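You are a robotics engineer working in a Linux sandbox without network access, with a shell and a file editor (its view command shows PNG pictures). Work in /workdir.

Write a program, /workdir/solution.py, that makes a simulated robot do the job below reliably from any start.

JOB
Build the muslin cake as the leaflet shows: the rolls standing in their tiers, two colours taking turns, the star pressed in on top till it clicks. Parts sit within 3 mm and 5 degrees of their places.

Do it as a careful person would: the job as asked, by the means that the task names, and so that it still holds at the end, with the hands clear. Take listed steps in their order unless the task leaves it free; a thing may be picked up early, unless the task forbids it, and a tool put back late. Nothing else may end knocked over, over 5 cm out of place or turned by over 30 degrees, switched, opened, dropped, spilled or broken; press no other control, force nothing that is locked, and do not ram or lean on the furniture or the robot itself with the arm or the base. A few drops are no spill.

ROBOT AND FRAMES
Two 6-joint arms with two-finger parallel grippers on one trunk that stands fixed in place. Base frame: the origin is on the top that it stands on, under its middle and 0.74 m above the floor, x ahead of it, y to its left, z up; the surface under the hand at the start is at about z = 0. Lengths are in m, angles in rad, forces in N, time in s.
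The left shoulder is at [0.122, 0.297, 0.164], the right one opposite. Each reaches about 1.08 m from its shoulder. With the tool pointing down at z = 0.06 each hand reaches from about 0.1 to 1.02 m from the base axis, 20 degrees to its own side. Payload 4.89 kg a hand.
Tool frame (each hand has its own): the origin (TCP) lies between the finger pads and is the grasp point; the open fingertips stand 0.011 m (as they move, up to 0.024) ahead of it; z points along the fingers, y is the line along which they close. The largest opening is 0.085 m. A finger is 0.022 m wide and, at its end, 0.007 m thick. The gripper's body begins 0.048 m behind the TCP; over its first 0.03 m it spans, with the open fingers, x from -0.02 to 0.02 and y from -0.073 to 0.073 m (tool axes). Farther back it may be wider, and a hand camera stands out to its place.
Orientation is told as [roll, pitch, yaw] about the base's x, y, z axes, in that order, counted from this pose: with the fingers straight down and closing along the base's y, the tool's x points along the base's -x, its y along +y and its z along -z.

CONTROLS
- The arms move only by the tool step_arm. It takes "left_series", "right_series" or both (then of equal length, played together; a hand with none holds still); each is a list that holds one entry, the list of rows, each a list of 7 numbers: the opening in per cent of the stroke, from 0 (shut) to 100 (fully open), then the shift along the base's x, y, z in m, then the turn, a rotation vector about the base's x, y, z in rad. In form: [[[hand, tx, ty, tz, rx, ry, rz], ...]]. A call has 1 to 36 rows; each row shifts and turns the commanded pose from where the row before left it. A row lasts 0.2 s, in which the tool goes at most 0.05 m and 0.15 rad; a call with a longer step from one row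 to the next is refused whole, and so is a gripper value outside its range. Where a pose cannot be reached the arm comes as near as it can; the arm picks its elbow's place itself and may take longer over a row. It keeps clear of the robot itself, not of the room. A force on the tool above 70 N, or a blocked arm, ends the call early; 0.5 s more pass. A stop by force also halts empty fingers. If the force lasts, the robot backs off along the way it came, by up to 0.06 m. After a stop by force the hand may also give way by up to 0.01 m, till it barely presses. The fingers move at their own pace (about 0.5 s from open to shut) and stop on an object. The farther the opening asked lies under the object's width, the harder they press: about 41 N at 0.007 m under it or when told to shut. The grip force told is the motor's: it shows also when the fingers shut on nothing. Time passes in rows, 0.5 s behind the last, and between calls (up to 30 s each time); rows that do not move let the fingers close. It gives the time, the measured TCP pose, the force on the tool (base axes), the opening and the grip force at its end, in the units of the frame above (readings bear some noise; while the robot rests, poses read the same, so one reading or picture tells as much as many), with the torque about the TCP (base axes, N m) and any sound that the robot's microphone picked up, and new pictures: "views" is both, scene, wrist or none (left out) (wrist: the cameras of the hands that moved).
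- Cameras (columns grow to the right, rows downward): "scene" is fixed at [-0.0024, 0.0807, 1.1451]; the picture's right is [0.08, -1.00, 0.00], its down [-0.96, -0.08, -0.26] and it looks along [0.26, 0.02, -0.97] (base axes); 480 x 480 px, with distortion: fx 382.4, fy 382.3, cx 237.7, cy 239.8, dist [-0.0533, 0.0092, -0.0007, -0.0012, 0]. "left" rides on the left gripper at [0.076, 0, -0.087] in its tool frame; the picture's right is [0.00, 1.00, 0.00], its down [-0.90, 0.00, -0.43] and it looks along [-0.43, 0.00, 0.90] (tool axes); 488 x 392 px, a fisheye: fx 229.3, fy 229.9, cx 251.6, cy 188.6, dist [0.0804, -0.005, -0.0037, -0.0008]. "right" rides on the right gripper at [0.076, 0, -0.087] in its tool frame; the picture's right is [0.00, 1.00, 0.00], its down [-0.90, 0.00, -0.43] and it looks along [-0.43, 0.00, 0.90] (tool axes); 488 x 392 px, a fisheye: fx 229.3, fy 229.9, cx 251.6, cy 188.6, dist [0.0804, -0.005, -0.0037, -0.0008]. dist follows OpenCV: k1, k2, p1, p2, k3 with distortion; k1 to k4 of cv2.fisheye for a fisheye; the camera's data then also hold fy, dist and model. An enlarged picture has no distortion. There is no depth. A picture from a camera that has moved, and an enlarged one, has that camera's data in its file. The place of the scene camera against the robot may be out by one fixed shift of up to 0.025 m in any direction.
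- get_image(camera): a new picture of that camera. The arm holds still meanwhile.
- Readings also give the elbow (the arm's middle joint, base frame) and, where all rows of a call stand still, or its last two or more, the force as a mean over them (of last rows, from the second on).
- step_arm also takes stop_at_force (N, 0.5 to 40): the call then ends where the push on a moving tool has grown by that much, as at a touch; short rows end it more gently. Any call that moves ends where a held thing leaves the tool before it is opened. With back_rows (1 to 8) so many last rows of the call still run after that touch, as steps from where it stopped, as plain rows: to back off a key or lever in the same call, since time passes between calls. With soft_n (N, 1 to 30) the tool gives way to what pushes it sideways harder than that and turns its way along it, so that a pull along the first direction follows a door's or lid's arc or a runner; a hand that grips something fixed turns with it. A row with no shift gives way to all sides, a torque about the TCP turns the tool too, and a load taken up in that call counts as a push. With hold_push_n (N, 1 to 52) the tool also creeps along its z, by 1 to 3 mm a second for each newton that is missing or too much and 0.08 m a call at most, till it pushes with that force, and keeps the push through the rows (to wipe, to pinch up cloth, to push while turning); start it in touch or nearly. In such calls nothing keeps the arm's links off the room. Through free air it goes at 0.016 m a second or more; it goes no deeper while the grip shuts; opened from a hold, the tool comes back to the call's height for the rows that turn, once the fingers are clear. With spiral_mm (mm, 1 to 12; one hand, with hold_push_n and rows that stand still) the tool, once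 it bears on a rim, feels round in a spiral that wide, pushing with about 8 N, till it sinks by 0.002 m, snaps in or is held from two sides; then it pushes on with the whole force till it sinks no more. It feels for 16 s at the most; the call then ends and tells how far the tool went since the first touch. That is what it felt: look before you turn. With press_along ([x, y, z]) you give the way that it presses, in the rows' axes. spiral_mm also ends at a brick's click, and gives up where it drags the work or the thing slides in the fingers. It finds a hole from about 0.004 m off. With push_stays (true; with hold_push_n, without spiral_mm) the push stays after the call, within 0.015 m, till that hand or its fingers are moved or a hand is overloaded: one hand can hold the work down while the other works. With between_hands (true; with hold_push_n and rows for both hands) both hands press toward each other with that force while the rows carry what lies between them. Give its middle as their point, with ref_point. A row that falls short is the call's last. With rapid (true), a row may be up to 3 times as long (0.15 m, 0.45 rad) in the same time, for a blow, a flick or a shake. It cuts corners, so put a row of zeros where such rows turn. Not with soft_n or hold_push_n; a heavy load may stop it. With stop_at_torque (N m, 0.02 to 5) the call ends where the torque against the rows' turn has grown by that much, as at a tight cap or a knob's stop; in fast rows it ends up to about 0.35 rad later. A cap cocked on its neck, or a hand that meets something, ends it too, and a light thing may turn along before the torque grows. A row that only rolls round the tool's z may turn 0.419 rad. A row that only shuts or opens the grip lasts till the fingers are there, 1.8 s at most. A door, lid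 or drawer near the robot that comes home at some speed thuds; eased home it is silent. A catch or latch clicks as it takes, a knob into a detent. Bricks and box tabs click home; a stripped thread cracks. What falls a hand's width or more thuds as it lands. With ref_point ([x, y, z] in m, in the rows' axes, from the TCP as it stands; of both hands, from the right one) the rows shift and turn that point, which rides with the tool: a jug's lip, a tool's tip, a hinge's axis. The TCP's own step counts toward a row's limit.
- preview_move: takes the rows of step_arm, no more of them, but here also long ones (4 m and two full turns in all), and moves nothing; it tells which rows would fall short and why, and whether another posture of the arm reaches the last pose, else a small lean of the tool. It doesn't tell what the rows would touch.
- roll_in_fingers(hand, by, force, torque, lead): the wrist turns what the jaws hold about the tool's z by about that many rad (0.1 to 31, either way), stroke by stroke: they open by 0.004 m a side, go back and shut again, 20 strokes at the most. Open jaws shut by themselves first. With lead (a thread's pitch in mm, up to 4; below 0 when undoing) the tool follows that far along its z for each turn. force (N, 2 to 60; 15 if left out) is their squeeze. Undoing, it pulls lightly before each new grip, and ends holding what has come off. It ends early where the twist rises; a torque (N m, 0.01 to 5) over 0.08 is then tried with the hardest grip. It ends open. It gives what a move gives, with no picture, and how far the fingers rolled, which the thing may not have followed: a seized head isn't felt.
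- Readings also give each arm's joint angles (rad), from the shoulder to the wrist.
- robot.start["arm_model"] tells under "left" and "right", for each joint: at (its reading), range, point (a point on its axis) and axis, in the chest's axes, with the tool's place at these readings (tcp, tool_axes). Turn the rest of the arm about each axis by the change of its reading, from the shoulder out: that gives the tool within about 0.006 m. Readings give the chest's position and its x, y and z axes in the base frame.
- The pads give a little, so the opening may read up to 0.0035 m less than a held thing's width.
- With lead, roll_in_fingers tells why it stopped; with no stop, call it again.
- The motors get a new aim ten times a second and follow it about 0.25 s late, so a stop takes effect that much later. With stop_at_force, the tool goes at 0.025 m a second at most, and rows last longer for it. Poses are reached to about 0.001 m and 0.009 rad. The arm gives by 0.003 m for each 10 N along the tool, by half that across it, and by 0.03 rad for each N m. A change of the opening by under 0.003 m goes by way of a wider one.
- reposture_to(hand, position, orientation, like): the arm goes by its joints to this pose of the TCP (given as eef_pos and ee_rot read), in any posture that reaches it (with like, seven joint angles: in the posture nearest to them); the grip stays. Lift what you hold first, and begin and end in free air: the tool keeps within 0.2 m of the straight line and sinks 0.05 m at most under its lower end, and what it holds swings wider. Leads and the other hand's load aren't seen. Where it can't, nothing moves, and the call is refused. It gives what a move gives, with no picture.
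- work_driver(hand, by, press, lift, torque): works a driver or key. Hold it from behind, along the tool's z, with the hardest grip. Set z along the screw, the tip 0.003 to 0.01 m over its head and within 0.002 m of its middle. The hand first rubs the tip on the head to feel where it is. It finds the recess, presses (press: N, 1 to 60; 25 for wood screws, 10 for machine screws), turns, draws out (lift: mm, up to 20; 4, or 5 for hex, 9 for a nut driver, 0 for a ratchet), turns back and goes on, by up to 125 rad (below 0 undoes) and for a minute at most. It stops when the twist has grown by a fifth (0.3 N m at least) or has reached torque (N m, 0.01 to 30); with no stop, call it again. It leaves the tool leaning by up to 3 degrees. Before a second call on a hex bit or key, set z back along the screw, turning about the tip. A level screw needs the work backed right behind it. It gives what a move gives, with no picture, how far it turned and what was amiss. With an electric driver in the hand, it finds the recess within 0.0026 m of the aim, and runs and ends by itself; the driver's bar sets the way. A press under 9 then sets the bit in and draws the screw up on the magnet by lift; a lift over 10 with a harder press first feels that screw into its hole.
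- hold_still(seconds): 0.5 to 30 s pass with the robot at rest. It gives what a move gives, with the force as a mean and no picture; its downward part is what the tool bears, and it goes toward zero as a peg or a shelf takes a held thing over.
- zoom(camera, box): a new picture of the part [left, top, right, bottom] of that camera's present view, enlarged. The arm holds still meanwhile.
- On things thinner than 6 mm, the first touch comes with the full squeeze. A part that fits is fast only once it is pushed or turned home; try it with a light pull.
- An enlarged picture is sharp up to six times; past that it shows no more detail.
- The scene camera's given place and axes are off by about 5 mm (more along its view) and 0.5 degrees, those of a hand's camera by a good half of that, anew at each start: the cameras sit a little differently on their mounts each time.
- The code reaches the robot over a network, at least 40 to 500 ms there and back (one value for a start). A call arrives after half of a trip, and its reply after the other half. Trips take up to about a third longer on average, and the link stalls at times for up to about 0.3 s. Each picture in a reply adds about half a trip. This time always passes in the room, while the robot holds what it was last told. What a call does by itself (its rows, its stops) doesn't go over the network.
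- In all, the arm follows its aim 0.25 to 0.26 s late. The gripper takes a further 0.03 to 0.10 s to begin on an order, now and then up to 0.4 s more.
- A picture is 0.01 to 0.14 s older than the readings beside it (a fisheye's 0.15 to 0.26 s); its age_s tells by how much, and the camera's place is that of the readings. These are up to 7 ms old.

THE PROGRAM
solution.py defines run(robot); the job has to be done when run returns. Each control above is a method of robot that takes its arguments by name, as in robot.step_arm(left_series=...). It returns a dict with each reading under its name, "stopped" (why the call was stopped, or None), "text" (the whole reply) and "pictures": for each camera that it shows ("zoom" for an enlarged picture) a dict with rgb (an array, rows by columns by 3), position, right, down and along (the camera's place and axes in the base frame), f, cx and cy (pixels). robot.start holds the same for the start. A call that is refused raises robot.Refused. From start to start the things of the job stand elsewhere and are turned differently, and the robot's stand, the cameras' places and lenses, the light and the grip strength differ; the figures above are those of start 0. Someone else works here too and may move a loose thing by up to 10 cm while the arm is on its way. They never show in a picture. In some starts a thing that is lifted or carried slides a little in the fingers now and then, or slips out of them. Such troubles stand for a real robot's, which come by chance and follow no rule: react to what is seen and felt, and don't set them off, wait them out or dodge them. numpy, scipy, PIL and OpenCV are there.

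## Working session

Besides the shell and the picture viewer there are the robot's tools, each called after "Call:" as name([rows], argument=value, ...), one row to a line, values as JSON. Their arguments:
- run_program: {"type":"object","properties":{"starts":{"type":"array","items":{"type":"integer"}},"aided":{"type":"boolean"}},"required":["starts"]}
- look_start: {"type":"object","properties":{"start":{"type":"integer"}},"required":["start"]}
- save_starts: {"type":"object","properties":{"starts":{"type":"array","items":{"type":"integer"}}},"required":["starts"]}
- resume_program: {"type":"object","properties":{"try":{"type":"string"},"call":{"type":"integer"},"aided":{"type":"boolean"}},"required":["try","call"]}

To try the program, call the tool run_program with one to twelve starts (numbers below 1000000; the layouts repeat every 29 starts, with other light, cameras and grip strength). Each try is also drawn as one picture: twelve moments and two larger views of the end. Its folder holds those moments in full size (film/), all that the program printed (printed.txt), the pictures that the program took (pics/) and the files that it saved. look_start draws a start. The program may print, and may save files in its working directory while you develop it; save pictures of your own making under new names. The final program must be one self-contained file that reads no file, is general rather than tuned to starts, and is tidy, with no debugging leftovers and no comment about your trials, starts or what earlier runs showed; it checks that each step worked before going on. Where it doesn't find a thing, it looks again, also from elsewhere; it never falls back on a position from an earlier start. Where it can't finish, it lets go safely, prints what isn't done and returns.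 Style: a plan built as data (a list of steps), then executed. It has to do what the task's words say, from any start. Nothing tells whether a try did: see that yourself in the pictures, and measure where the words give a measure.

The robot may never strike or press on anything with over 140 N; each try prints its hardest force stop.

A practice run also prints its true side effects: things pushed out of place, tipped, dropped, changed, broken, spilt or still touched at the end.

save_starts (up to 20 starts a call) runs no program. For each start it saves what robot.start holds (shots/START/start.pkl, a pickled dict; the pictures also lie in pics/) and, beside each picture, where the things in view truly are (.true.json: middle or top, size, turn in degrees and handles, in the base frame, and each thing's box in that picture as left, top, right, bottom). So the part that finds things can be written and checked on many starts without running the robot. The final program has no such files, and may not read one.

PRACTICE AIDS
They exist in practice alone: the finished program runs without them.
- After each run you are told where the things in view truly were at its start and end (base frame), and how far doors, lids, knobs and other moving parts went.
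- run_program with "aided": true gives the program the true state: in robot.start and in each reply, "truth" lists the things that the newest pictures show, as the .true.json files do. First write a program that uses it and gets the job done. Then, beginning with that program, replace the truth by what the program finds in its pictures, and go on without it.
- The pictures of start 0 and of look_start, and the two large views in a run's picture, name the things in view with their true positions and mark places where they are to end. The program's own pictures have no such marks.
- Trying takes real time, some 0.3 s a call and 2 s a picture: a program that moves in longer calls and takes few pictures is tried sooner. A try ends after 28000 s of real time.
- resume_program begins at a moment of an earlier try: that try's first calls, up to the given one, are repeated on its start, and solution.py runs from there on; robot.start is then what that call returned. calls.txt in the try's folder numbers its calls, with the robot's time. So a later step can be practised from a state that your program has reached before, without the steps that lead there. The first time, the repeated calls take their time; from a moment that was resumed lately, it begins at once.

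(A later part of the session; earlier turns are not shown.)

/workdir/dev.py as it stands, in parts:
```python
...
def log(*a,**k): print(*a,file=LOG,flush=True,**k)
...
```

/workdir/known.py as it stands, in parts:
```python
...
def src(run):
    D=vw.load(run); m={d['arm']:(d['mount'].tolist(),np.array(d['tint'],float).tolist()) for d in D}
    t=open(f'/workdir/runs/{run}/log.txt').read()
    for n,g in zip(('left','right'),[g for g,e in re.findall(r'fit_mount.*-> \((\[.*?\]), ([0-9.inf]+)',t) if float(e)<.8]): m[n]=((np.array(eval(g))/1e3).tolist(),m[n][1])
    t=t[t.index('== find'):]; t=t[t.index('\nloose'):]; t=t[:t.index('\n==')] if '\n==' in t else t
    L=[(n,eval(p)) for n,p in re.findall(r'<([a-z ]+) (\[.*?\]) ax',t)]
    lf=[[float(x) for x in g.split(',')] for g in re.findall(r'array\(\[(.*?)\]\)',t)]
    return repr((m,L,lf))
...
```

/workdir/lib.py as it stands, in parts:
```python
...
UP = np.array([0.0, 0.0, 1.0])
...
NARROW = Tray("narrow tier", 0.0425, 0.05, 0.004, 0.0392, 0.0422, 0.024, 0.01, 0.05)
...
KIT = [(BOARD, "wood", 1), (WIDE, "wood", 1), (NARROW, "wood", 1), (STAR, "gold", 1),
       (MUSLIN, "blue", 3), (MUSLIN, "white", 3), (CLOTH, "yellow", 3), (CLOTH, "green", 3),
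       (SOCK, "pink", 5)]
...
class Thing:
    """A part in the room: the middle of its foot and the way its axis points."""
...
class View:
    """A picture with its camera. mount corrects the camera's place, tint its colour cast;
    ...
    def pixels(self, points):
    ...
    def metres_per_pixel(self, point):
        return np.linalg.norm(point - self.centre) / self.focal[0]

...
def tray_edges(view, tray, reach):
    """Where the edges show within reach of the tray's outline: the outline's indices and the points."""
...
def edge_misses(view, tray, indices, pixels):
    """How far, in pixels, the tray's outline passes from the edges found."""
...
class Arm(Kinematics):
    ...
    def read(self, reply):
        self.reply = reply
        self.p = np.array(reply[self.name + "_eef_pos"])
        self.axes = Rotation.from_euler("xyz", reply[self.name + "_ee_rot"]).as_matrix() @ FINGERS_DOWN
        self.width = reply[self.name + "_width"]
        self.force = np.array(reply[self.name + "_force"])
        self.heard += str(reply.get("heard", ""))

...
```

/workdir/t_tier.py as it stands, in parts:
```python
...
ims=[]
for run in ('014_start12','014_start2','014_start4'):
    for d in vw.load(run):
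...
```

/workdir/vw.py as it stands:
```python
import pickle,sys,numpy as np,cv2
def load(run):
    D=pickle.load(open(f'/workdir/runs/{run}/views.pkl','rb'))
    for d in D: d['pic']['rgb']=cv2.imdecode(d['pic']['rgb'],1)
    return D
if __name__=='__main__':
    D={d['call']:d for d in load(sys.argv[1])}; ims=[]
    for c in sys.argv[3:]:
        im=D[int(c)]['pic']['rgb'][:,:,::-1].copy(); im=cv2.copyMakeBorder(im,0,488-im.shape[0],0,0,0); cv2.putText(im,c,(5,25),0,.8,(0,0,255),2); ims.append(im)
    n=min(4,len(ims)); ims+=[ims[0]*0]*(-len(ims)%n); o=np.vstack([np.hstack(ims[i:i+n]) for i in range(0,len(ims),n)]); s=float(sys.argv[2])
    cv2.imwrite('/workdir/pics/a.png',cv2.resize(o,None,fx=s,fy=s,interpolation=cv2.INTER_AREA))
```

View /workdir/pics/a.png

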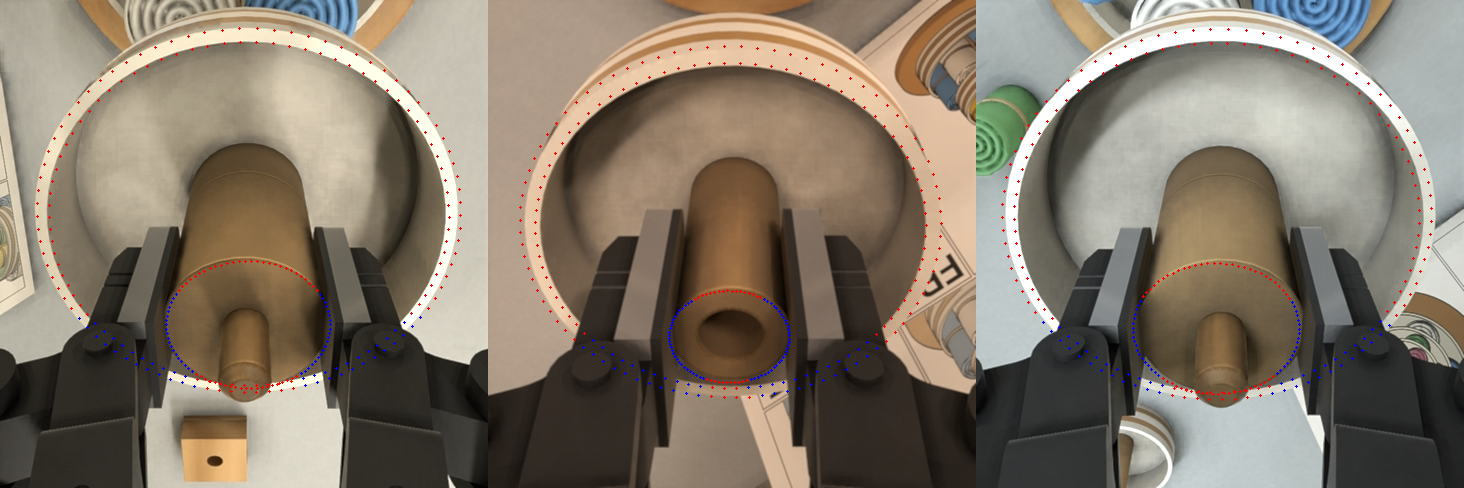

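```bash
cd /workdir && cat > t_dims.py <<'E'
import vw,re
from lib import *
S={BOARD:[],WIDE:[],NARROW:[]}
for run in ('014_start12','014_start2','014_start4'):
    D={d['call']:d for d in vw.load(run)}; L=open(f'runs/{run}/log.txt').read()
    for c,name,p in re.findall(r'pic (\d+) \w+ zoom\n  fit_tray <([a-z ]+) \[.*?-> <[a-z ]+ (\[.*?\])',L):
        d=D[int(c)]; sh=[s for s in S if s.name==name][0]
        parts=[Thing([s for s,_,_ in KIT if s.name==n][0],co,f,a) for n,co,f,a in d['parts']]
        v=View(d['pic'],d['mount'],d['tint'],d['robot'],parts); foot=np.array(eval(p))/1e3
        hand=d['load'] and d['load'][0]==name
        if hand: foot=d['p']+d['axes']@d['load'][2]
        elif foot[2]>.05: foot[2]={WIDE:.1005,NARROW:.164}[sh]
        t=Thing(sh,'wood',foot,d['axes']@d['load'][3] if hand else UP)
        i,pts=tray_edges(v,t,.0018)
        if hand: k=i<180; i,pts=i[k],pts[k]
        S[sh].append((v,t,i,v.pixels(pts),hand))
for sh,V in S.items():
    def res(x):
        s=sh._replace(rim_in=x[0],rim_out=x[1],rim_top=x[2],post=x[3])
        return np.concatenate([edge_misses(v,replace(t,shape=s,foot=t.foot+[*x[4+2*k:6+2*k],0]),i,px)*v.metres_per_pixel(t.top)*1e3 for k,(v,t,i,px,h) in enumerate(V)])
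    f=least_squares(res,np.r_[sh.rim_in,sh.rim_out,sh.rim_top,sh.post,np.zeros(2*len(V))],loss='cauchy',f_scale=.25,x_scale=1e-3)
    print(sh.name,len(V),np.round(f.x[:4]*1e3,2),np.median(abs(f.fun)))
E
python3 t_dims.py; grep -h " l 1 \| r 1 " runs/014_start12/log.txt runs/014_start2/log.txt | grep -o "w [0-9.]*" | sort | uniq -c | sort -k3 -n | awk '$3<45{printf "%s:%s ",$3,$1}'
```

```text
board 16 [67.79 70.91 58.25 22.57] 0.07587693870769943
wide tier 24 [51.83 54.96 30.48 17.12] 0.07358470375425158
narrow tier 21 [38.62 41.69 24.92  9.97] 0.07655320917065807
9.8:2 14.3:1 19.8:3 20.2:4 23.5:1 24.3:1 25.3:1 26.3:4 26.4:2 26.5:12 26.6:8 26.7:3 26.8:11 27.0:4 31.5:2 31.6:1 31.8:2 32.2:5 32.3:7 32.4:4 32.5:12 32.6:6 32.7:6 32.8:6 33.0:8 34.4:3 34.5:5 37.5:1 37.6:1 38.0:1 38.2:2 38.3:2 38.4:1 38.5:2 38.6:2 39.0:2 40.4:4 40.5:1 40.9:1 41.0:1 41.2:1 41.3:1 41.4:3 41.5:1 43.0:12 43.1:12 43.2:3 43.3:5 43.4:14 43.5:4 43.6:6 43.7:1 43.9:10 44.0:10 44.1:4 
```

```bash
cd /workdir && wc -l src/*.py && cat src/10_body.py src/15_parts.py
```

```text
  203 src/10_body.py
   85 src/15_parts.py
  115 src/20_view.py
  130 src/30_scan.py
  204 src/40_fit.py
  164 src/50_arm.py
  156 src/60_room.py
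  220 src/70_lookout.py
  447 src/80_builder.py
   34 src/90_plan.py
 1758 total
"""Builds the muslin cake of the leaflet with two arms and their hand cameras."""
import itertools
from collections import Counter, namedtuple
from dataclasses import dataclass, replace
from functools import cache, cached_property

import cv2
import numpy as np
from scipy.ndimage import map_coordinates
from scipy.optimize import least_squares, minimize
from scipy.spatial.transform import Rotation
from scipy.stats.qmc import Halton

# ----------------------------------------------------------------- geometry

UP = np.array([0.0, 0.0, 1.0])
FINGERS_DOWN = np.diag([-1.0, 1.0, -1.0])


class Setback(Exception):
    """Something did not go as meant; a new look at the place is due before the next try."""

    def __init__(self, reason, place=None):
        super().__init__(reason)
        self.place = place


def wrap(angle):
    return (angle + np.pi) % (2 * np.pi) - np.pi


def heading(angle):
    return np.array([np.cos(angle), np.sin(angle), 0.0])


def bearing(vector):
    return np.arctan2(vector[1], vector[0])


def apart(a, b):
    """Distance in the plane of the table."""
    return np.hypot(a[0] - b[0], a[1] - b[1])


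def turn(rotvec):
    return cv2.Rodrigues(np.asarray(rotvec, float))[0]


def turn_between(old, new):
    return Rotation.from_matrix(new @ old.T).as_rotvec()


def across(axis):
    """Two directions square to an axis and to each other."""
    first = np.cross([0.0, 1.0, 0.0] if abs(axis[2]) > 0.7 else UP, axis)
    first /= np.linalg.norm(first)
    return first, np.cross(axis, first)


def circle(centre, radius, axis=UP, count=90):
    angle = np.linspace(0, 2 * np.pi, count, endpoint=False)[:, None]
    u, v = across(axis)
    return centre + radius * (np.cos(angle) * u + np.sin(angle) * v)


class Pose(namedtuple("Pose", "p yaw lean", defaults=(0.0,))):
    """Tool pose: fingers down, leaned about the closing line, then turned about the vertical."""

    @property
    def axes(self):
        c, s, cl, sl = np.cos(self.yaw), np.sin(self.yaw), np.cos(self.lean), np.sin(self.lean)
        return np.array([[-c * cl, -s, -c * sl], [-s * cl, c, -s * sl], [sl, 0.0, -cl]])

    def shifted(self, by):
        return self._replace(p=self.p + by)

    def backed(self, by):
        return self.shifted(-by * self.axes[:, 2])

    def at_height(self, z):
        return self._replace(p=np.array([self.p[0], self.p[1], z]))


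def pose_with(local, world, yaw, lean=0.0):
    """The pose that brings a point of the tool frame to a point of the room."""
    return Pose(np.asarray(world) - Pose(0, yaw, lean).axes @ local, yaw, lean)


# ---------------------------------------------------------------- the robot

STROKE = 0.0853
CAMERA = np.array([0.076, 0.0, -0.087])
CAMERA_DIP = 0.445
UPPER_ARM, FOREARM, SIDESTEP, WRIST, HAND = 0.425, 0.392, 0.134, 0.1, 0.242


def fingertip(opening):
    """How far the fingertips stand ahead of the TCP."""
    return np.sqrt(0.0572 ** 2 - (opening / 2 - 0.005) ** 2) - 0.033


def balls(a, b, radius, count):
    """A rod as a row of balls (x, y, z, radius)."""
    a, b = np.asarray(a, float), np.asarray(b, float)
    return np.c_[a + np.linspace(0, 1, count)[:, None] * (b - a), np.full(count, radius)]


@cache
def hand_balls(opening):
    """Gripper and camera in the tool frame."""
    half, tip = opening / 2, fingertip(opening)
    rods = [balls([0, 0, -0.088], [0, 0, -0.14], 0.04, 3),
            balls([0.04, 0, -0.11], [0.082, 0, -0.1], 0.024, 3)]
    for s in (-1, 1):
        for x in (-0.0075, 0.0, 0.0075):
            rods.append(balls([x, s * (half + 0.0035), tip - 0.0035],
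                              [x, s * (half + 0.0035), tip - 0.034], 0.004, 4))
        for x in (-0.004, 0.004):
            rods.append(balls([x, s * (half + 0.0075), tip - 0.013],
                              [x, s * (half + 0.0075), tip - 0.034], 0.007, 3))
        rods.append(balls([0, s * (half + 0.014), tip - 0.05],
                          [0, s * (0.045 + half / 3), -0.068], 0.016, 3))
    return np.vstack(rods)


def carried(local, pose):
    return np.c_[pose.p + local[:, :3] @ pose.axes.T, local[:, 3]]


def ball_gap(a, b):
    distance = np.linalg.norm(a[:, None, :3] - b[None, :, :3], axis=2)
    return (distance - a[:, None, 3] - b[None, :, 3]).min()


def pillar_gap(a, pillars):
    """Least gap between balls and upright cylinders (x, y, radius, top)."""
    out = np.hypot(a[:, None, 0] - pillars[:, 0], a[:, None, 1] - pillars[:, 1]) - pillars[:, 2]
    over = a[:, None, 2] - pillars[:, 3]
    return (np.hypot(np.maximum(out, 0), np.maximum(over, 0)) - a[:, None, 3]).min()


MAST = np.vstack([balls([0, 0, 0.01], [0, 0, 0.1], 0.052, 4),
                  balls([0.045, 0, 0.11], [-0.11, 0, 0.11], 0.036, 6),
                  balls([-0.01, 0, 0.14], [-0.28, 0, 1.0], 0.03, 24)])


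class Kinematics:
    """One arm in its working posture: elbow up, hand beyond the wrist."""

    def __init__(self, start, name):
        self.side = 1.0 if name == "right" else -1.0
        self.base = np.add(start["chest position"], start["arm_model"][name]["point"][0])
        self.limits = np.array(start["arm_model"][name]["range"])
        self.column = balls(self.base * [1, 1, 0.1], self.base, 0.066, 4)

    def facing(self, p):
        """Bearing of the arm's plane when the wrist is over p."""
        offset = np.arcsin(SIDESTEP / max(apart(p, self.base), SIDESTEP))
        return bearing(p - self.base) - self.side * offset

    def facing_in(self, pose):
        return wrap(self.facing(pose.p - HAND * pose.axes[:, 2]))

    def shoulder(self, facing):
        """The shoulder's housing, which stands out sideways low over the table."""
        aside = self.side * heading(facing + np.pi / 2)
        return balls(self.base + 0.07 * aside, self.base + 0.15 * aside, 0.064, 3)

    def ahead(self, facing, reach, z):
        """The point that lies so far out along the arm's plane."""
        aside = self.side * SIDESTEP * heading(facing + np.pi / 2)
        return self.base * [1, 1, 0] + reach * heading(facing) + aside + z * UP

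    def links(self, pose):
        """Balls round the arm (near links, far links), or None where it cannot take the pose."""
        across, _, along = pose.axes.T
        last = pose.p - HAND * along
        if apart(last, self.base) < SIDESTEP + 0.03:
            return None
        facing = wrap(self.facing(last))
        out, aside = heading(facing), self.side * heading(facing + np.pi / 2)
        pitch = np.arctan2(-along @ out, -along[2])
        forward = np.cos(pitch) * out - np.sin(pitch) * UP
        wrist = last - WRIST * forward - 0.127 * aside
        r, h = (wrist - self.base) @ out, wrist[2] - self.base[2]
        bend = (r * r + h * h - UPPER_ARM ** 2 - FOREARM ** 2) / (2 * UPPER_ARM * FOREARM)
        if not -0.955 < bend < 0.96 or abs(along @ aside) > 0.9:
            return None
        bend = np.arccos(bend)
        lift = np.arctan2(r, h) - np.arctan2(FOREARM * np.sin(bend), UPPER_ARM + FOREARM * np.cos(bend))
        roll = np.arctan2(self.side * across @ np.cross(along, forward), -across @ forward)
        joints = np.array([self.side * facing, lift, bend, lift + bend - pitch, -roll])
        low, high = self.limits[[0, 1, 3, 4, 6]].T
        if (joints < low + 0.08).any() or (joints > high - 0.08).any():
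            return None
        elbow = self.base + UPPER_ARM * (np.sin(lift) * out + np.cos(lift) * UP)
        near = np.vstack([self.shoulder(facing), balls(self.base + 0.138 * aside, elbow + 0.138 * aside, 0.056, 9)[1:]])
        far = np.vstack([balls(wrist - 0.02 * aside, wrist + 0.127 * aside, 0.044, 4),
                         balls(last - 0.12 * forward, last, 0.044, 4),
                         balls(last - 0.02 * along, last + 0.1 * along, 0.044, 4),
                         balls(elbow + 0.15 * aside, elbow, 0.062, 4),
                         balls(elbow, wrist, 0.046, 9)[1:-1]])
        return near, far


# ---------------------------------------------------------------- the parts

Roll = namedtuple("Roll", "name radius height grip_depth")
Tray = namedtuple("Tray", "name radius height floor rim_in rim_out rim_top post post_top")
Star = namedtuple("Star", "name radius height middle notch thickness peg")

MUSLIN = Roll("muslin", 0.022, 0.075, 0.024)
CLOTH = Roll("face cloth", 0.0165, 0.058, 0.022)
SOCK = Roll("sock", 0.0135, 0.044, 0.017)
BOARD = Tray("board", 0.096, 0.118, 0.024, 0.0685, 0.0715, 0.056, 0.0225, 0.1005)
WIDE = Tray("wide tier", 0.0555, 0.0805, 0.0042, 0.052, 0.055, 0.03, 0.017, 0.0635)
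NARROW = Tray("narrow tier", 0.0425, 0.05, 0.004, 0.0392, 0.0422, 0.024, 0.01, 0.05)
STAR = Star("star", 0.026, 0.079, 0.0536, 0.0135, 0.01, 0.013)

KIT = [(BOARD, "wood", 1), (WIDE, "wood", 1), (NARROW, "wood", 1), (STAR, "gold", 1),
       (MUSLIN, "blue", 3), (MUSLIN, "white", 3), (CLOTH, "yellow", 3), (CLOTH, "green", 3),
       (SOCK, "pink", 5)]


@dataclass(eq=False)
class Thing:
    """A part in the room: the middle of its foot and the way its axis points."""
    shape: tuple
    colour: str
    foot: np.ndarray
    axis: np.ndarray
    score: float = 0.0
    yaw: float = 0.0
    sure: bool = False

    def __str__(self):
        return f"{self.colour} {self.shape.name}" if isinstance(self.shape, Roll) else self.shape.name

    def along(self, height):
        return self.foot + height * self.axis

    @property
    def middle(self):
        return self.along(self.shape.height / 2)

    @property
    def top(self):
        return self.along(self.shape.height)

    @property
    def upright(self):
        return self.axis[2] > 0.8

    @property
    def kind(self):
        return self.shape, self.colour

    def moved(self, by):
        return replace(self, foot=self.foot + by)

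    def overlaps(self, other):
        return apart(self.middle, other.middle) < 0.8 * (self.shape.radius + other.shape.radius)

    def drums(self):
        """The cylinders (radius, top) that it is made of, from its foot up."""
        shape = self.shape
        if isinstance(shape, Tray):
            return [(shape.radius, shape.floor), (shape.rim_out, shape.rim_top),
                    (shape.post, shape.post_top), (0.005, shape.height)]
        return [(shape.radius, shape.height)]

    def balls(self):
        """Its surface, roughly."""
        centres = np.vstack([circle(self.along(height), radius - 0.009, self.axis, 10)
                             for radius, top in self.drums()[:3] for height in (0.009, top - 0.009)])
        return np.c_[centres, np.full(len(centres), 0.01)]

    def seen_from(self, p, axes):
        """The same part in the frame that has this origin and these axes."""
        return replace(self, foot=(self.foot - p) @ axes, axis=self.axis @ axes)

    def pillars(self):
        """Upright cylinders (x, y, radius, top) that contain it."""
        shape = self.shape
        if self.upright:
            return [[*self.middle[:2], radius, self.foot[2] + top] for radius, top in self.drums()]
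        points = [self.along(share * shape.height) for share in (0.2, 0.5, 0.8)]
        return [[x, y, shape.radius + 0.002, z + shape.radius] for x, y, z in points]
```

```bash
cd /workdir && cat src/20_view.py src/30_scan.py
```

```text
# ----------------------------------------------------------------- pictures

# Hue angle, strength and spread of each colour in the plane of log colour ratios.
HUES = {"blue": (-2.21, 0.58, 0.35), "green": (2.64, 0.41, 0.4), "pink": (0.15, 0.45, 0.45),
        "yellow": (1.42, 1.0, 0.2), "gold": (1.34, 1.0, 0.2), "wood": (1.14, 0.5, 0.2)}


def blur(image, sigma):
    return cv2.GaussianBlur(image, (0, 0), sigma)


class View:
    """A picture with its camera. mount corrects the camera's place, tint its colour cast;
    the robot's balls and the parts given may hide what lies behind them."""

    def __init__(self, picture, mount=np.zeros(6), tint=np.ones(3), robot=(), parts=()):
        self.picture, self.tint, self.robot, self.parts = picture, tint, robot, parts
        self.rgb = picture["rgb"]
        given = np.column_stack([picture["right"], picture["down"], picture["along"]])
        self.centre = picture["position"] + given @ mount[:3]
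        self.axes = given @ turn(mount[3:])
        self.focal = np.array([picture["f"], picture.get("fy", picture["f"])])
        self.middle = np.array([picture["cx"], picture["cy"]])
        self.fisheye = picture.get("model") == "fisheye"

    def pixels(self, points):
        q = (np.asarray(points) - self.centre) @ self.axes
        if not self.fisheye:
            return self.middle + self.focal * q[..., :2] / np.maximum(q[..., 2:], 1e-3)
        r = np.hypot(q[..., 0], q[..., 1])[..., None] + 1e-9
        angle = np.minimum(np.arctan2(r, q[..., 2:]), 1.5)
        angle = angle * np.polyval([*self.picture["dist"][::-1], 1], angle * angle)
        return self.middle + self.focal * q[..., :2] * angle / r

    def sample(self, image, points):
        """The image's values where these points show; beyond its edge the edge goes on."""
        uv = self.pixels(points)
        return map_coordinates(image, [uv[..., 1], uv[..., 0]], order=1, mode="nearest")

    def metres_per_pixel(self, point):
        return np.linalg.norm(point - self.centre) / self.focal[0]

    @cached_property
    def depth(self):
        """How far each pixel sees before something hides the rest."""
        height, width = self.rgb.shape[:2]
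        depth = np.full((height, width), 9.0, np.float32)
        if self.fisheye:
            v, u = np.mgrid[:height, :width]
            depth[np.hypot(u - self.middle[0], v - self.middle[1]) > 1.06 * self.focal[0]] = 0
        lumps = []
        for *centre, radius in self.robot:
            ray = centre - self.centre
            distance = np.linalg.norm(ray)
            if ray @ self.axes[:, 2] > 0.2 * distance and distance > 1.3 * radius:
                radius = radius / np.sqrt(1 - (radius / distance) ** 2) + 0.002
                lumps.append((distance, circle(centre, radius, ray / distance, 14)))
        for part in self.parts:
            for radius, top in part.drums():
                outline = np.vstack([circle(part.along(height), radius, part.axis, 24) for height in (0, top)])
                lumps.append((np.linalg.norm(part.along(top) - self.centre) + 0.015, outline))
        for distance, outline in sorted(lumps, key=lambda lump: -lump[0]):
            cv2.fillConvexPoly(depth, cv2.convexHull(self.pixels(outline).round().astype(np.int32)), distance)
        return depth

    def sees(self, points):
        uv = self.pixels(points)
        depth = map_coordinates(self.depth, [uv[..., 1], uv[..., 0]], order=0)
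        return depth > np.linalg.norm(points - self.centre, axis=-1)

    @cached_property
    def light(self):
        return np.log(self.rgb.astype(np.float32).mean(2) + 8)

    @cached_property
    def warmth(self):
        return (self.rgb / self.tint).astype(np.float32) @ np.float32([1.0, 0.3, -1.0]) / 128

    @cached_property
    def chroma(self):
        """Hue angle and strength of each pixel."""
        r, g, b = np.moveaxis(np.log((self.rgb + 8.0) / self.tint).astype(np.float32), 2, 0)
        return np.arctan2((r + g) / 2 - b, r - g), np.hypot((r + g) / 2 - b, r - g)

    def likeness(self, colour):
        """How much each pixel shows this colour, from 0 to 1."""
        angle, strength = self.chroma
        if colour in HUES:
            hue, full, spread = HUES[colour]
            return np.clip(2.5 * strength / full - 0.7, 0, 1) * np.exp(-(wrap(angle - hue) / spread) ** 4)
        if colour == "white":
            plain = np.clip(2.5 - cv2.dilate(blur(strength, 1), np.ones((2, 2))) / 0.1, 0, 1)
            pale = np.clip((cv2.erode(self.light, np.ones((3, 3))) - 4.2) / 0.3, 0, 1)
            texture = blur(abs(blur(self.light, 0.6) - blur(self.light, 1.5)), 1.5)
            grain = np.percentile(texture, 25)
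            wound = pale * np.clip((texture - 1.5 * grain) / (2 * grain + 0.008), 0, 1)
            ground = np.log(cv2.medianBlur(self.rgb.mean(2).astype(np.uint8), 61) + 8.0)
            bright = np.clip((cv2.dilate(self.light, np.ones((2, 2))) - ground) / 0.12, 0, 1)
            return plain * np.minimum(0.85 * wound + 0.55 * bright, 1)
        if colour == "rim":
            ridge = cv2.morphologyEx(self.light, cv2.MORPH_TOPHAT, np.ones((5, 5)))
            return np.clip(2 - strength / 0.25, 0, 1) * np.clip(ridge / 0.12, 0, 1)
        if colour == "print":
            return np.clip(blur(self.light, 1.2) - blur(self.light, 4), -0.1, 0.1) * 10
        return np.maximum(np.clip(strength / 0.15 - 1, 0, 1), np.clip(4.6 - self.light, 0, 0.3) / 0.3)

    def colour_at(self, points):
        """Which of the rolls' colours these points show."""
        r, g, b = (np.log((np.median(self.sample(self.rgb[..., c], points)) + 8.0) / self.tint[c]) for c in range(3))
        shade = complex(r - g, (r + g) / 2 - b)
        shades = {name: HUES[name][1] * np.exp(1j * HUES[name][0]) for name in ("blue", "green", "pink", "yellow")}
        shades["white"] = 0
        return min(shades, key=lambda name: abs(shades[name] - shade))


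# ------------------------------------------------ finding things on the table

CELL = 0.0025
LEAFLET_WIDTH, LEAFLET_LENGTH, LEAFLET_SLOPE = 0.42, 0.3, np.radians(60)


def table_tint(views):
    """The colour cast of one camera, taken from the grey table."""
    x, y = np.mgrid[0.0:0.55:0.01, -0.7:0.9:0.01]
    points = np.stack([x, y, 0 * x], -1).reshape(-1, 3)
    shades = np.vstack([np.column_stack([view.sample(view.rgb[..., c], points[view.sees(points)]) + 8.0
                                         for c in range(3)]) for view in views])
    return np.median(shades / shades.mean(1, keepdims=True), axis=0)


class Scan:
    """Several pictures laid over each other on level planes above a part of the table."""

    def __init__(self, views, low, high):
        self.views = views
        cells = 4 * np.ceil(np.subtract(high, low)[:2] / (4 * CELL)).astype(int)
        self.x, self.y = np.reshape(low[:2], (2, 1, 1)) + CELL * np.indices(cells)
        self.images, self.planes = {}, {}

    def unfold(self, colour, grid):
        """Each view's likeness over a flat grid of points, with the weight that it deserves."""
        coarse = cv2.resize(grid, None, fx=0.25, fy=0.25, interpolation=cv2.INTER_AREA)
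        for view in self.views:
            if (view, colour) not in self.images:
                self.images[view, colour] = view.likeness(colour).astype(np.float32)
            uv, distance = (cv2.resize(values.astype(np.float32), grid.shape[1::-1])
                            for values in (view.pixels(coarse), np.linalg.norm(coarse - view.centre, axis=-1)))
            nearness = np.minimum(0.4 / distance, 1)
            weight = (cv2.remap(view.depth, uv, None, cv2.INTER_NEAREST) > distance) * nearness ** 2 * nearness
            yield cv2.remap(self.images[view, colour], uv, None, cv2.INTER_LINEAR), weight

    def level(self, z):
        return np.stack([self.x, self.y, np.full_like(self.x, z)], -1)

    def plane(self, colour, z, slack=1):
        """How well the views agree that this colour lies at this height."""
        if (colour, z) not in self.planes:
            total, weights = 0.0, 0.08
            for image, weight in self.unfold(colour, self.level(z)):
                total = total + weight * cv2.dilate(image, np.ones((slack, slack)))
                weights = weights + weight
            self.planes[colour, z] = (total / weights) ** 2
        return self.planes[colour, z]

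    def covers(self, point):
        """Whether the views could have shown a part at this point."""
        inside = (self.x.min() + 0.025 < point[0] < self.x.max() - 0.025
                  and self.y.min() + 0.025 < point[1] < self.y.max() - 0.025)
        return inside and sum(view.sees(point[None])[0] for view in self.views) >= 2

    @staticmethod
    def match(plane, outside, band=0.008, around=1.0):
        """Mean within a shape less the mean in a band round it; outside(x, y) is the distance from its edge."""
        distance = outside(*np.mgrid[-34:35, -34:35] * CELL)
        inner, outer = distance < 0, (distance > 0.003) & (distance < 0.003 + band)
        return cv2.filter2D(plane, -1, inner / inner.sum() - around * outer / outer.sum())

    def disc(self, colour, z, radius, around=1.0):
        return self.match(self.plane(colour, z), lambda x, y: np.hypot(x, y) - radius, around=around)

    def bar(self, colour, z, length, width):
        """The best match of a bar at any bearing, and that bearing."""
        angles = np.linspace(0, np.pi, 18, endpoint=False)
        scores = np.array([self.match(self.plane(colour, z), lambda x, y, a=a: np.maximum(
            abs(x * np.cos(a) + y * np.sin(a)) - length / 2,
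            abs(y * np.cos(a) - x * np.sin(a)) - width / 2)) for a in angles])
        return scores.max(0), angles[scores.argmax(0)]

    def peaks(self, score, least):
        best = (score >= cv2.dilate(score, np.ones((9, 9)))) & (score > least)
        return [((i, j), np.array([self.x[i, j], self.y[i, j], 0.0])) for i, j in np.argwhere(best)]

    def rolls(self, shape, colour):
        score = self.disc(colour, shape.height, shape.radius - 0.002)
        found = [Thing(shape, colour, p, UP, score[at]) for at, p in self.peaks(score, 0.2)]
        score, angle = self.bar(colour, 1.4 * shape.radius, shape.height - 0.003, 1.6 * shape.radius)
        for at, p in self.peaks(score, 0.25):
            axis = heading(angle[at])
            found.append(Thing(shape, colour, p + shape.radius * UP - shape.height / 2 * axis, axis, score[at] - 0.08))
        return found

    def trays(self, shape, colour):
        rim = self.match(self.plane("rim", shape.rim_top, slack=2),
                         lambda x, y: abs(np.hypot(x, y) - shape.rim_in - 0.0015) - 0.002, 0.005)
        post = self.disc(colour, shape.post_top - 0.006, shape.post, around=0.0)
        score = 1.6 * np.sqrt(np.maximum(rim, 0) * np.maximum(post, 0))
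        return [Thing(shape, colour, p, UP, score[at]) for at, p in self.peaks(score, 0.25)]

    def stars(self, shape, colour):
        score, angle = self.bar(colour, shape.middle + 0.006, 1.7 * shape.radius, 1.2 * shape.thickness)
        return [Thing(shape, colour, p, UP, score[at], angle[at]) for at, p in self.peaks(score, 0.2)]

    def claims(self):
        """Everything that looks like a part, the likeliest first."""
        finders = {Roll: self.rolls, Tray: self.trays, Star: self.stars}
        claims = [thing for shape, colour, _ in KIT for thing in finders[type(shape)](shape, colour)]
        busy = self.plane("clutter", 0.01)
        for claim in claims:
            distance = np.hypot(self.x - claim.middle[0], self.y - claim.middle[1]) - claim.shape.radius
            claim.score -= 0.7 * max(busy[(distance > 0.01) & (distance < 0.035)].mean() - 0.15, 0)
        return sorted((claim for claim in claims if claim.score > 0.15), key=lambda claim: -claim.score)

    def clutter(self):
        """Low pillars over whatever is not bare table."""
        cells = self.level(0.01)[2::5, 2::5][cv2.blur(self.plane("clutter", 0.01), (5, 5))[2::5, 2::5] > 0.4]
        return np.c_[cells[:, :2], np.tile([0.009, 0.04], (len(cells), 1))]

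    def leaflets(self):
        """Where printed sheets lean: the middle of each one's lower edge."""
        up, y = np.mgrid[0.005:0.195:0.004, -1.2:1.198:0.004]
        edges, profiles = np.arange(0.4, 0.72, 0.005), []
        for edge in edges:
            grid = np.stack([edge + up * np.cos(LEAFLET_SLOPE), y, up * np.sin(LEAFLET_SLOPE)], -1)
            image, weight = np.array(list(self.unfold("print", grid))).transpose(1, 0, 2, 3)
            agreement = (image * weight).sum(0) ** 2 - ((image * weight) ** 2).sum(0)
            profiles.append((agreement / (weight.sum(0) ** 2 - (weight ** 2).sum(0) + 0.05)).mean(0))
        score = cv2.blur(np.array(profiles), (int(0.95 * LEAFLET_WIDTH / 0.004), 1))
        found = []
        while score.max() > 0.06:
            i, j = np.unravel_index(score.argmax(), score.shape)
            found.append(np.array([edges[i], y[0, j], score[i, j]]))
            score[:, abs(y[0] - y[0, j]) < LEAFLET_WIDTH] = 0
        return found
```

```bash
cd /workdir && cat src/40_fit.py
```

```text
# --------------------------------------------------- measuring in close views

PITCH, GROOVE = 0.0041, 0.0011
GOOD_SPIRAL = 0.5


def find_spiral(view, shape, near, axis=UP, reach=0.01):
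    """The middle of a roll's wound end, in the plane through near, and how clearly it shows."""
    step = 0.0005
    size, spare = int((shape.radius - 0.003) / step), int(reach / step)
    u, v = across(axis)
    a, b = np.mgrid[-size - spare:size + spare + 1, -size - spare:size + spare + 1] * step
    grid = near + a[..., None] * u + b[..., None] * v
    image = view.sample(view.light, grid)
    image = np.clip(image - blur(image, 0.4 * PITCH / step), -0.4, 0.4) * view.sees(grid)
    a, b = np.mgrid[-size:size + 1, -size:size + 1] * step
    r = np.hypot(a, b)
    weight = ((r > 0.002) & (r < size * step)) / np.maximum(r, 0.005)
    weight /= weight.sum()

    def swept(values, kernel):
        return cv2.matchTemplate(values.astype(np.float32), kernel.astype(np.float32), cv2.TM_CCORR)

    phases = [2 * np.pi * r / PITCH + hand * np.arctan2(b, a) for hand in (1, -1)]
    wave = np.max([np.hypot(swept(image, weight * np.cos(phase)), swept(image, weight * np.sin(phase)))
                   for phase in phases], axis=0)
    score = wave / np.sqrt(swept(image ** 2, weight) / 2 + 1e-5)
    i, j = 1 + np.array(np.unravel_index(score[1:-1, 1:-1].argmax(), np.subtract(score.shape, 2)))
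    fine = [np.clip((c - a) / (4 * b - 2 * a - 2 * c + 1e-9), -1, 1)
            for a, b, c in (score[i - 1:i + 2, j], score[i, j - 1:j + 2])]
    return near + step * ((i - spare + fine[0]) * u + (j - spare + fine[1]) * v), score[i, j]


def fit_roll(view, roll, reach):
    """The roll whose top shows near that of the one given, with the same axis; or None."""
    near = roll.along(roll.shape.height - GROOVE)
    found, score = find_spiral(view, roll.shape, near, roll.axis, reach)
    if score < GOOD_SPIRAL or view.colour_at(circle(found, 0.6 * roll.shape.radius, roll.axis)) != roll.colour:
        return None
    return replace(roll, foot=roll.foot + found - near, score=score)


def fit_shifted_roll(view, roll, shifts):
    """The roll that shows where the one given would after sliding along its axis by about one of these shifts."""
    fits = [fit_roll(view, roll.moved(shift * roll.axis), 0.005) for shift in shifts]
    found = max(filter(None, fits), key=lambda fit: fit.score, default=None)
    if found:
        ray = found.top - view.centre
        slant = ray / (ray @ roll.axis) - roll.axis
        shift = (found.top - roll.top) @ roll.axis - (found.top - roll.top) @ slant / (slant @ slant)
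        return fit_roll(view, roll.moved(np.sign(shift) * max(abs(shift) - 0.0008, 0) * roll.axis), 0.005)
    return None


def fit_lying_roll(view, roll):
    """A roll that lies near the one given with an end towards the camera; or None."""
    shape, towards = roll.shape, bearing(view.centre - roll.middle)
    middle = roll.middle * [1, 1, 0] + shape.radius * UP

    def end_at(angle, near, reach):
        point, score = find_spiral(view, shape, near, heading(angle), reach)
        ray = point - view.centre
        return score, angle, view.centre + ray * (shape.radius - view.centre[2]) / ray[2]

    def best(tries):
        return max(tries, key=lambda found: found[0])

    score, angle, end = best(end_at(angle, middle + (shape.height / 2 + depth) * heading(angle), 0.03)
                             for angle in towards + np.linspace(-0.8, 0.8, 9) for depth in (-0.018, 0, 0.018))
    for spread in (0.3, 0.1):
        score, angle, end = best([end_at(angle + change, end, 0.003) for change in np.linspace(-spread, spread, 9)])
    if score < GOOD_SPIRAL - 0.1 or view.colour_at(circle(end, 0.6 * shape.radius, heading(angle))) != roll.colour:
        return None
    return replace(roll, foot=end - shape.height * heading(angle), axis=heading(angle), score=score)


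def tray_outline(tray):
    """Points on the edges of a tray's rim and post, their outward directions, and which edge each lies on."""
    shape, outward = tray.shape, circle(np.zeros(3), 1.0, tray.axis)
    rings = [(shape.rim_out, shape.rim_top), (shape.rim_in, shape.rim_top), (shape.post, shape.post_top)]
    points = np.vstack([tray.along(height) + radius * outward for radius, height in rings])
    return points, np.tile(outward, (3, 1)), np.repeat(np.arange(3), len(outward))


def edge_contrast(view, points, outward, edge, width):
    """How strongly each point lies on its edge: the rim is paler, the post warmer than what borders it."""
    def fall(image):
        return view.sample(image, points - width * outward) - view.sample(image, points + width * outward)

    return np.where(edge == 2, fall(view.warmth), np.where(edge == 0, 1, -1) * fall(view.light))


def tray_edges(view, tray, reach):
    """Where the edges show within reach of the tray's outline: the outline's indices and the points."""
    points, outward, edge = tray_outline(tray)
    steps = np.linspace(-reach, reach, 41)[:, None, None]
    contrast = blur(edge_contrast(view, points + steps * outward, outward, edge, 0.0005), 0.7)
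    best = contrast.argmax(0)
    good = (contrast.max(0) > 0.04) & (best > 0) & (best < len(steps) - 1) & view.sees(points)
    return np.flatnonzero(good), (points + steps[best, 0] * outward)[good]


def edge_misses(view, tray, indices, pixels):
    """How far, in pixels, the tray's outline passes from the edges found."""
    points, outward, _ = tray_outline(tray)
    here = view.pixels(points[indices])
    tangent = view.pixels((points + 1e-4 * np.cross(tray.axis, outward))[indices]) - here
    miss = pixels - here
    return (miss[:, 0] * tangent[:, 1] - miss[:, 1] * tangent[:, 0]) / np.linalg.norm(tangent, axis=1)


def fit_tray(view, tray, reach, freedoms=2):
    """The tray that shows near the one given, or None. A third freedom is its height, two more its tilt."""
    u, v = across(tray.axis)
    points, outward, edge = (values[::2] for values in tray_outline(tray))
    shifts = np.array([a * u + b * v for a, b in itertools.product(np.arange(-reach, reach + 1e-4, 0.0012), repeat=2)])
    moved = points + shifts[:, None]
    contrast = np.clip(edge_contrast(view, moved, outward, edge, 0.0014), -0.2, 0.2) * view.sees(moved)
    tray = replace(tray, foot=tray.foot + shifts[contrast.sum(1).argmax()])

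    def changed(by):
        rise, *tilt = np.pad(by, (0, 5 - freedoms))[2:]
        axis = turn(tilt[0] * u + tilt[1] * v) @ tray.axis
        return replace(tray, foot=tray.foot + by[0] * u + by[1] * v + rise * tray.axis, axis=axis)

    scale = view.metres_per_pixel(tray.top)
    for window in (0.003, 0.002, 0.0012):
        indices, found = tray_edges(view, tray, window)
        if len(indices) < 30:
            return None
        pixels = view.pixels(found)
        fit = least_squares(lambda by: edge_misses(view, changed(by), indices, pixels), np.zeros(freedoms),
                            loss="cauchy", f_scale=0.2 * window / scale, x_scale=1e-3)
        tray = changed(fit.x)
    points, _, edge = tray_outline(tray)
    close = np.bincount(edge[indices[abs(fit.fun) * scale < 0.0008]], minlength=3)
    seen = np.bincount(edge[view.sees(points)], minlength=3)
    score = close.sum() / seen.sum()
    return replace(tray, score=score) if score > 0.45 and close[2] > 0.4 * seen[2] else None


def fit_mount(views, tray):
    """How a camera sits on its hand, from views of one tray; and the median miss in pixels."""
    sights = []
    for view in views:
        found = fit_tray(view, tray, 0.018, freedoms=5)
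        if found:
            indices, points = tray_edges(view, found, 0.001)
            sights.append((view.picture, indices, view.pixels(points)))
    if len(sights) < 3:
        return np.zeros(6), np.inf

    def misses(values):
        moved = replace(tray, foot=tray.foot + [*values[6:], 0])
        return np.concatenate([edge_misses(View(picture, values[:6]), moved, indices, pixels)
                               for picture, indices, pixels in sights] + [100 * values[:6]])

    values = least_squares(misses, np.zeros(8), x_scale=1e-3).x
    fit = least_squares(misses, values, loss="cauchy", f_scale=0.5, x_scale=1e-3)
    return fit.x[:6], np.median(abs(fit.fun))


def star_faces(star):
    """The corners of the two faces of the star's plate."""
    angle = np.arange(10)[:, None] * np.pi / 5
    normal = heading(star.yaw + np.pi / 2)
    corners = star.along(STAR.middle) + np.tile([[STAR.radius], [STAR.notch]], (5, 1)) * (
        np.cos(angle) * star.axis + np.sin(angle) * np.cross(normal, star.axis))
    return corners + STAR.thickness / 2 * normal, corners - STAR.thickness / 2 * normal


def star_mask(view, star):
    front, back = ((view.pixels(face) * 16).round().astype(np.int32) for face in star_faces(star))
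    mask = np.zeros(view.rgb.shape[:2], np.uint8)
    for polygon in [front, back] + [np.array([front[i], front[i - 1], back[i - 1], back[i]]) for i in range(10)]:
        cv2.fillPoly(mask, [polygon], 1, shift=4)
    return mask.astype(bool)


def fit_star(views, star):
    """The standing star that shows near the one given in views from two sides, or None."""
    golds = [view.likeness("gold") for view in views]
    gains = [np.where(view.depth > np.linalg.norm(star.top - view.centre), 2 * gold - 1, 0)
             for view, gold in zip(views, golds)]

    def changed(by):
        return replace(star, foot=star.foot + by[:3] / 1000, yaw=star.yaw + by[3] / 25)

    def misfit(by):
        return -sum(gain[star_mask(view, changed(by))].sum() for view, gain in zip(views, gains))

    guesses = itertools.product(range(-12, 13, 6), range(-12, 13, 6), (0, 15), np.linspace(-39, 39, 8, endpoint=False))
    by = min(map(np.array, guesses), key=misfit)
    for size in (4.0, 2.0, 0.7):
        simplex = by + size * np.eye(5, 4, -1)
        by = minimize(misfit, by, method="Nelder-Mead", options=dict(initial_simplex=simplex, xatol=0.03, fatol=3)).x
    star, scores = changed(by), []
    for view, gold in zip(views, golds):
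        mask = star_mask(view, star)
        border = cv2.dilate(mask.astype(np.uint8), np.ones((19, 19))).astype(bool) & ~mask
        scores.append(gold[mask].mean() - gold[border].mean() if mask.any() else 0.0)
    return replace(star, score=np.mean(scores)) if np.mean(scores) > 0.65 else None
```

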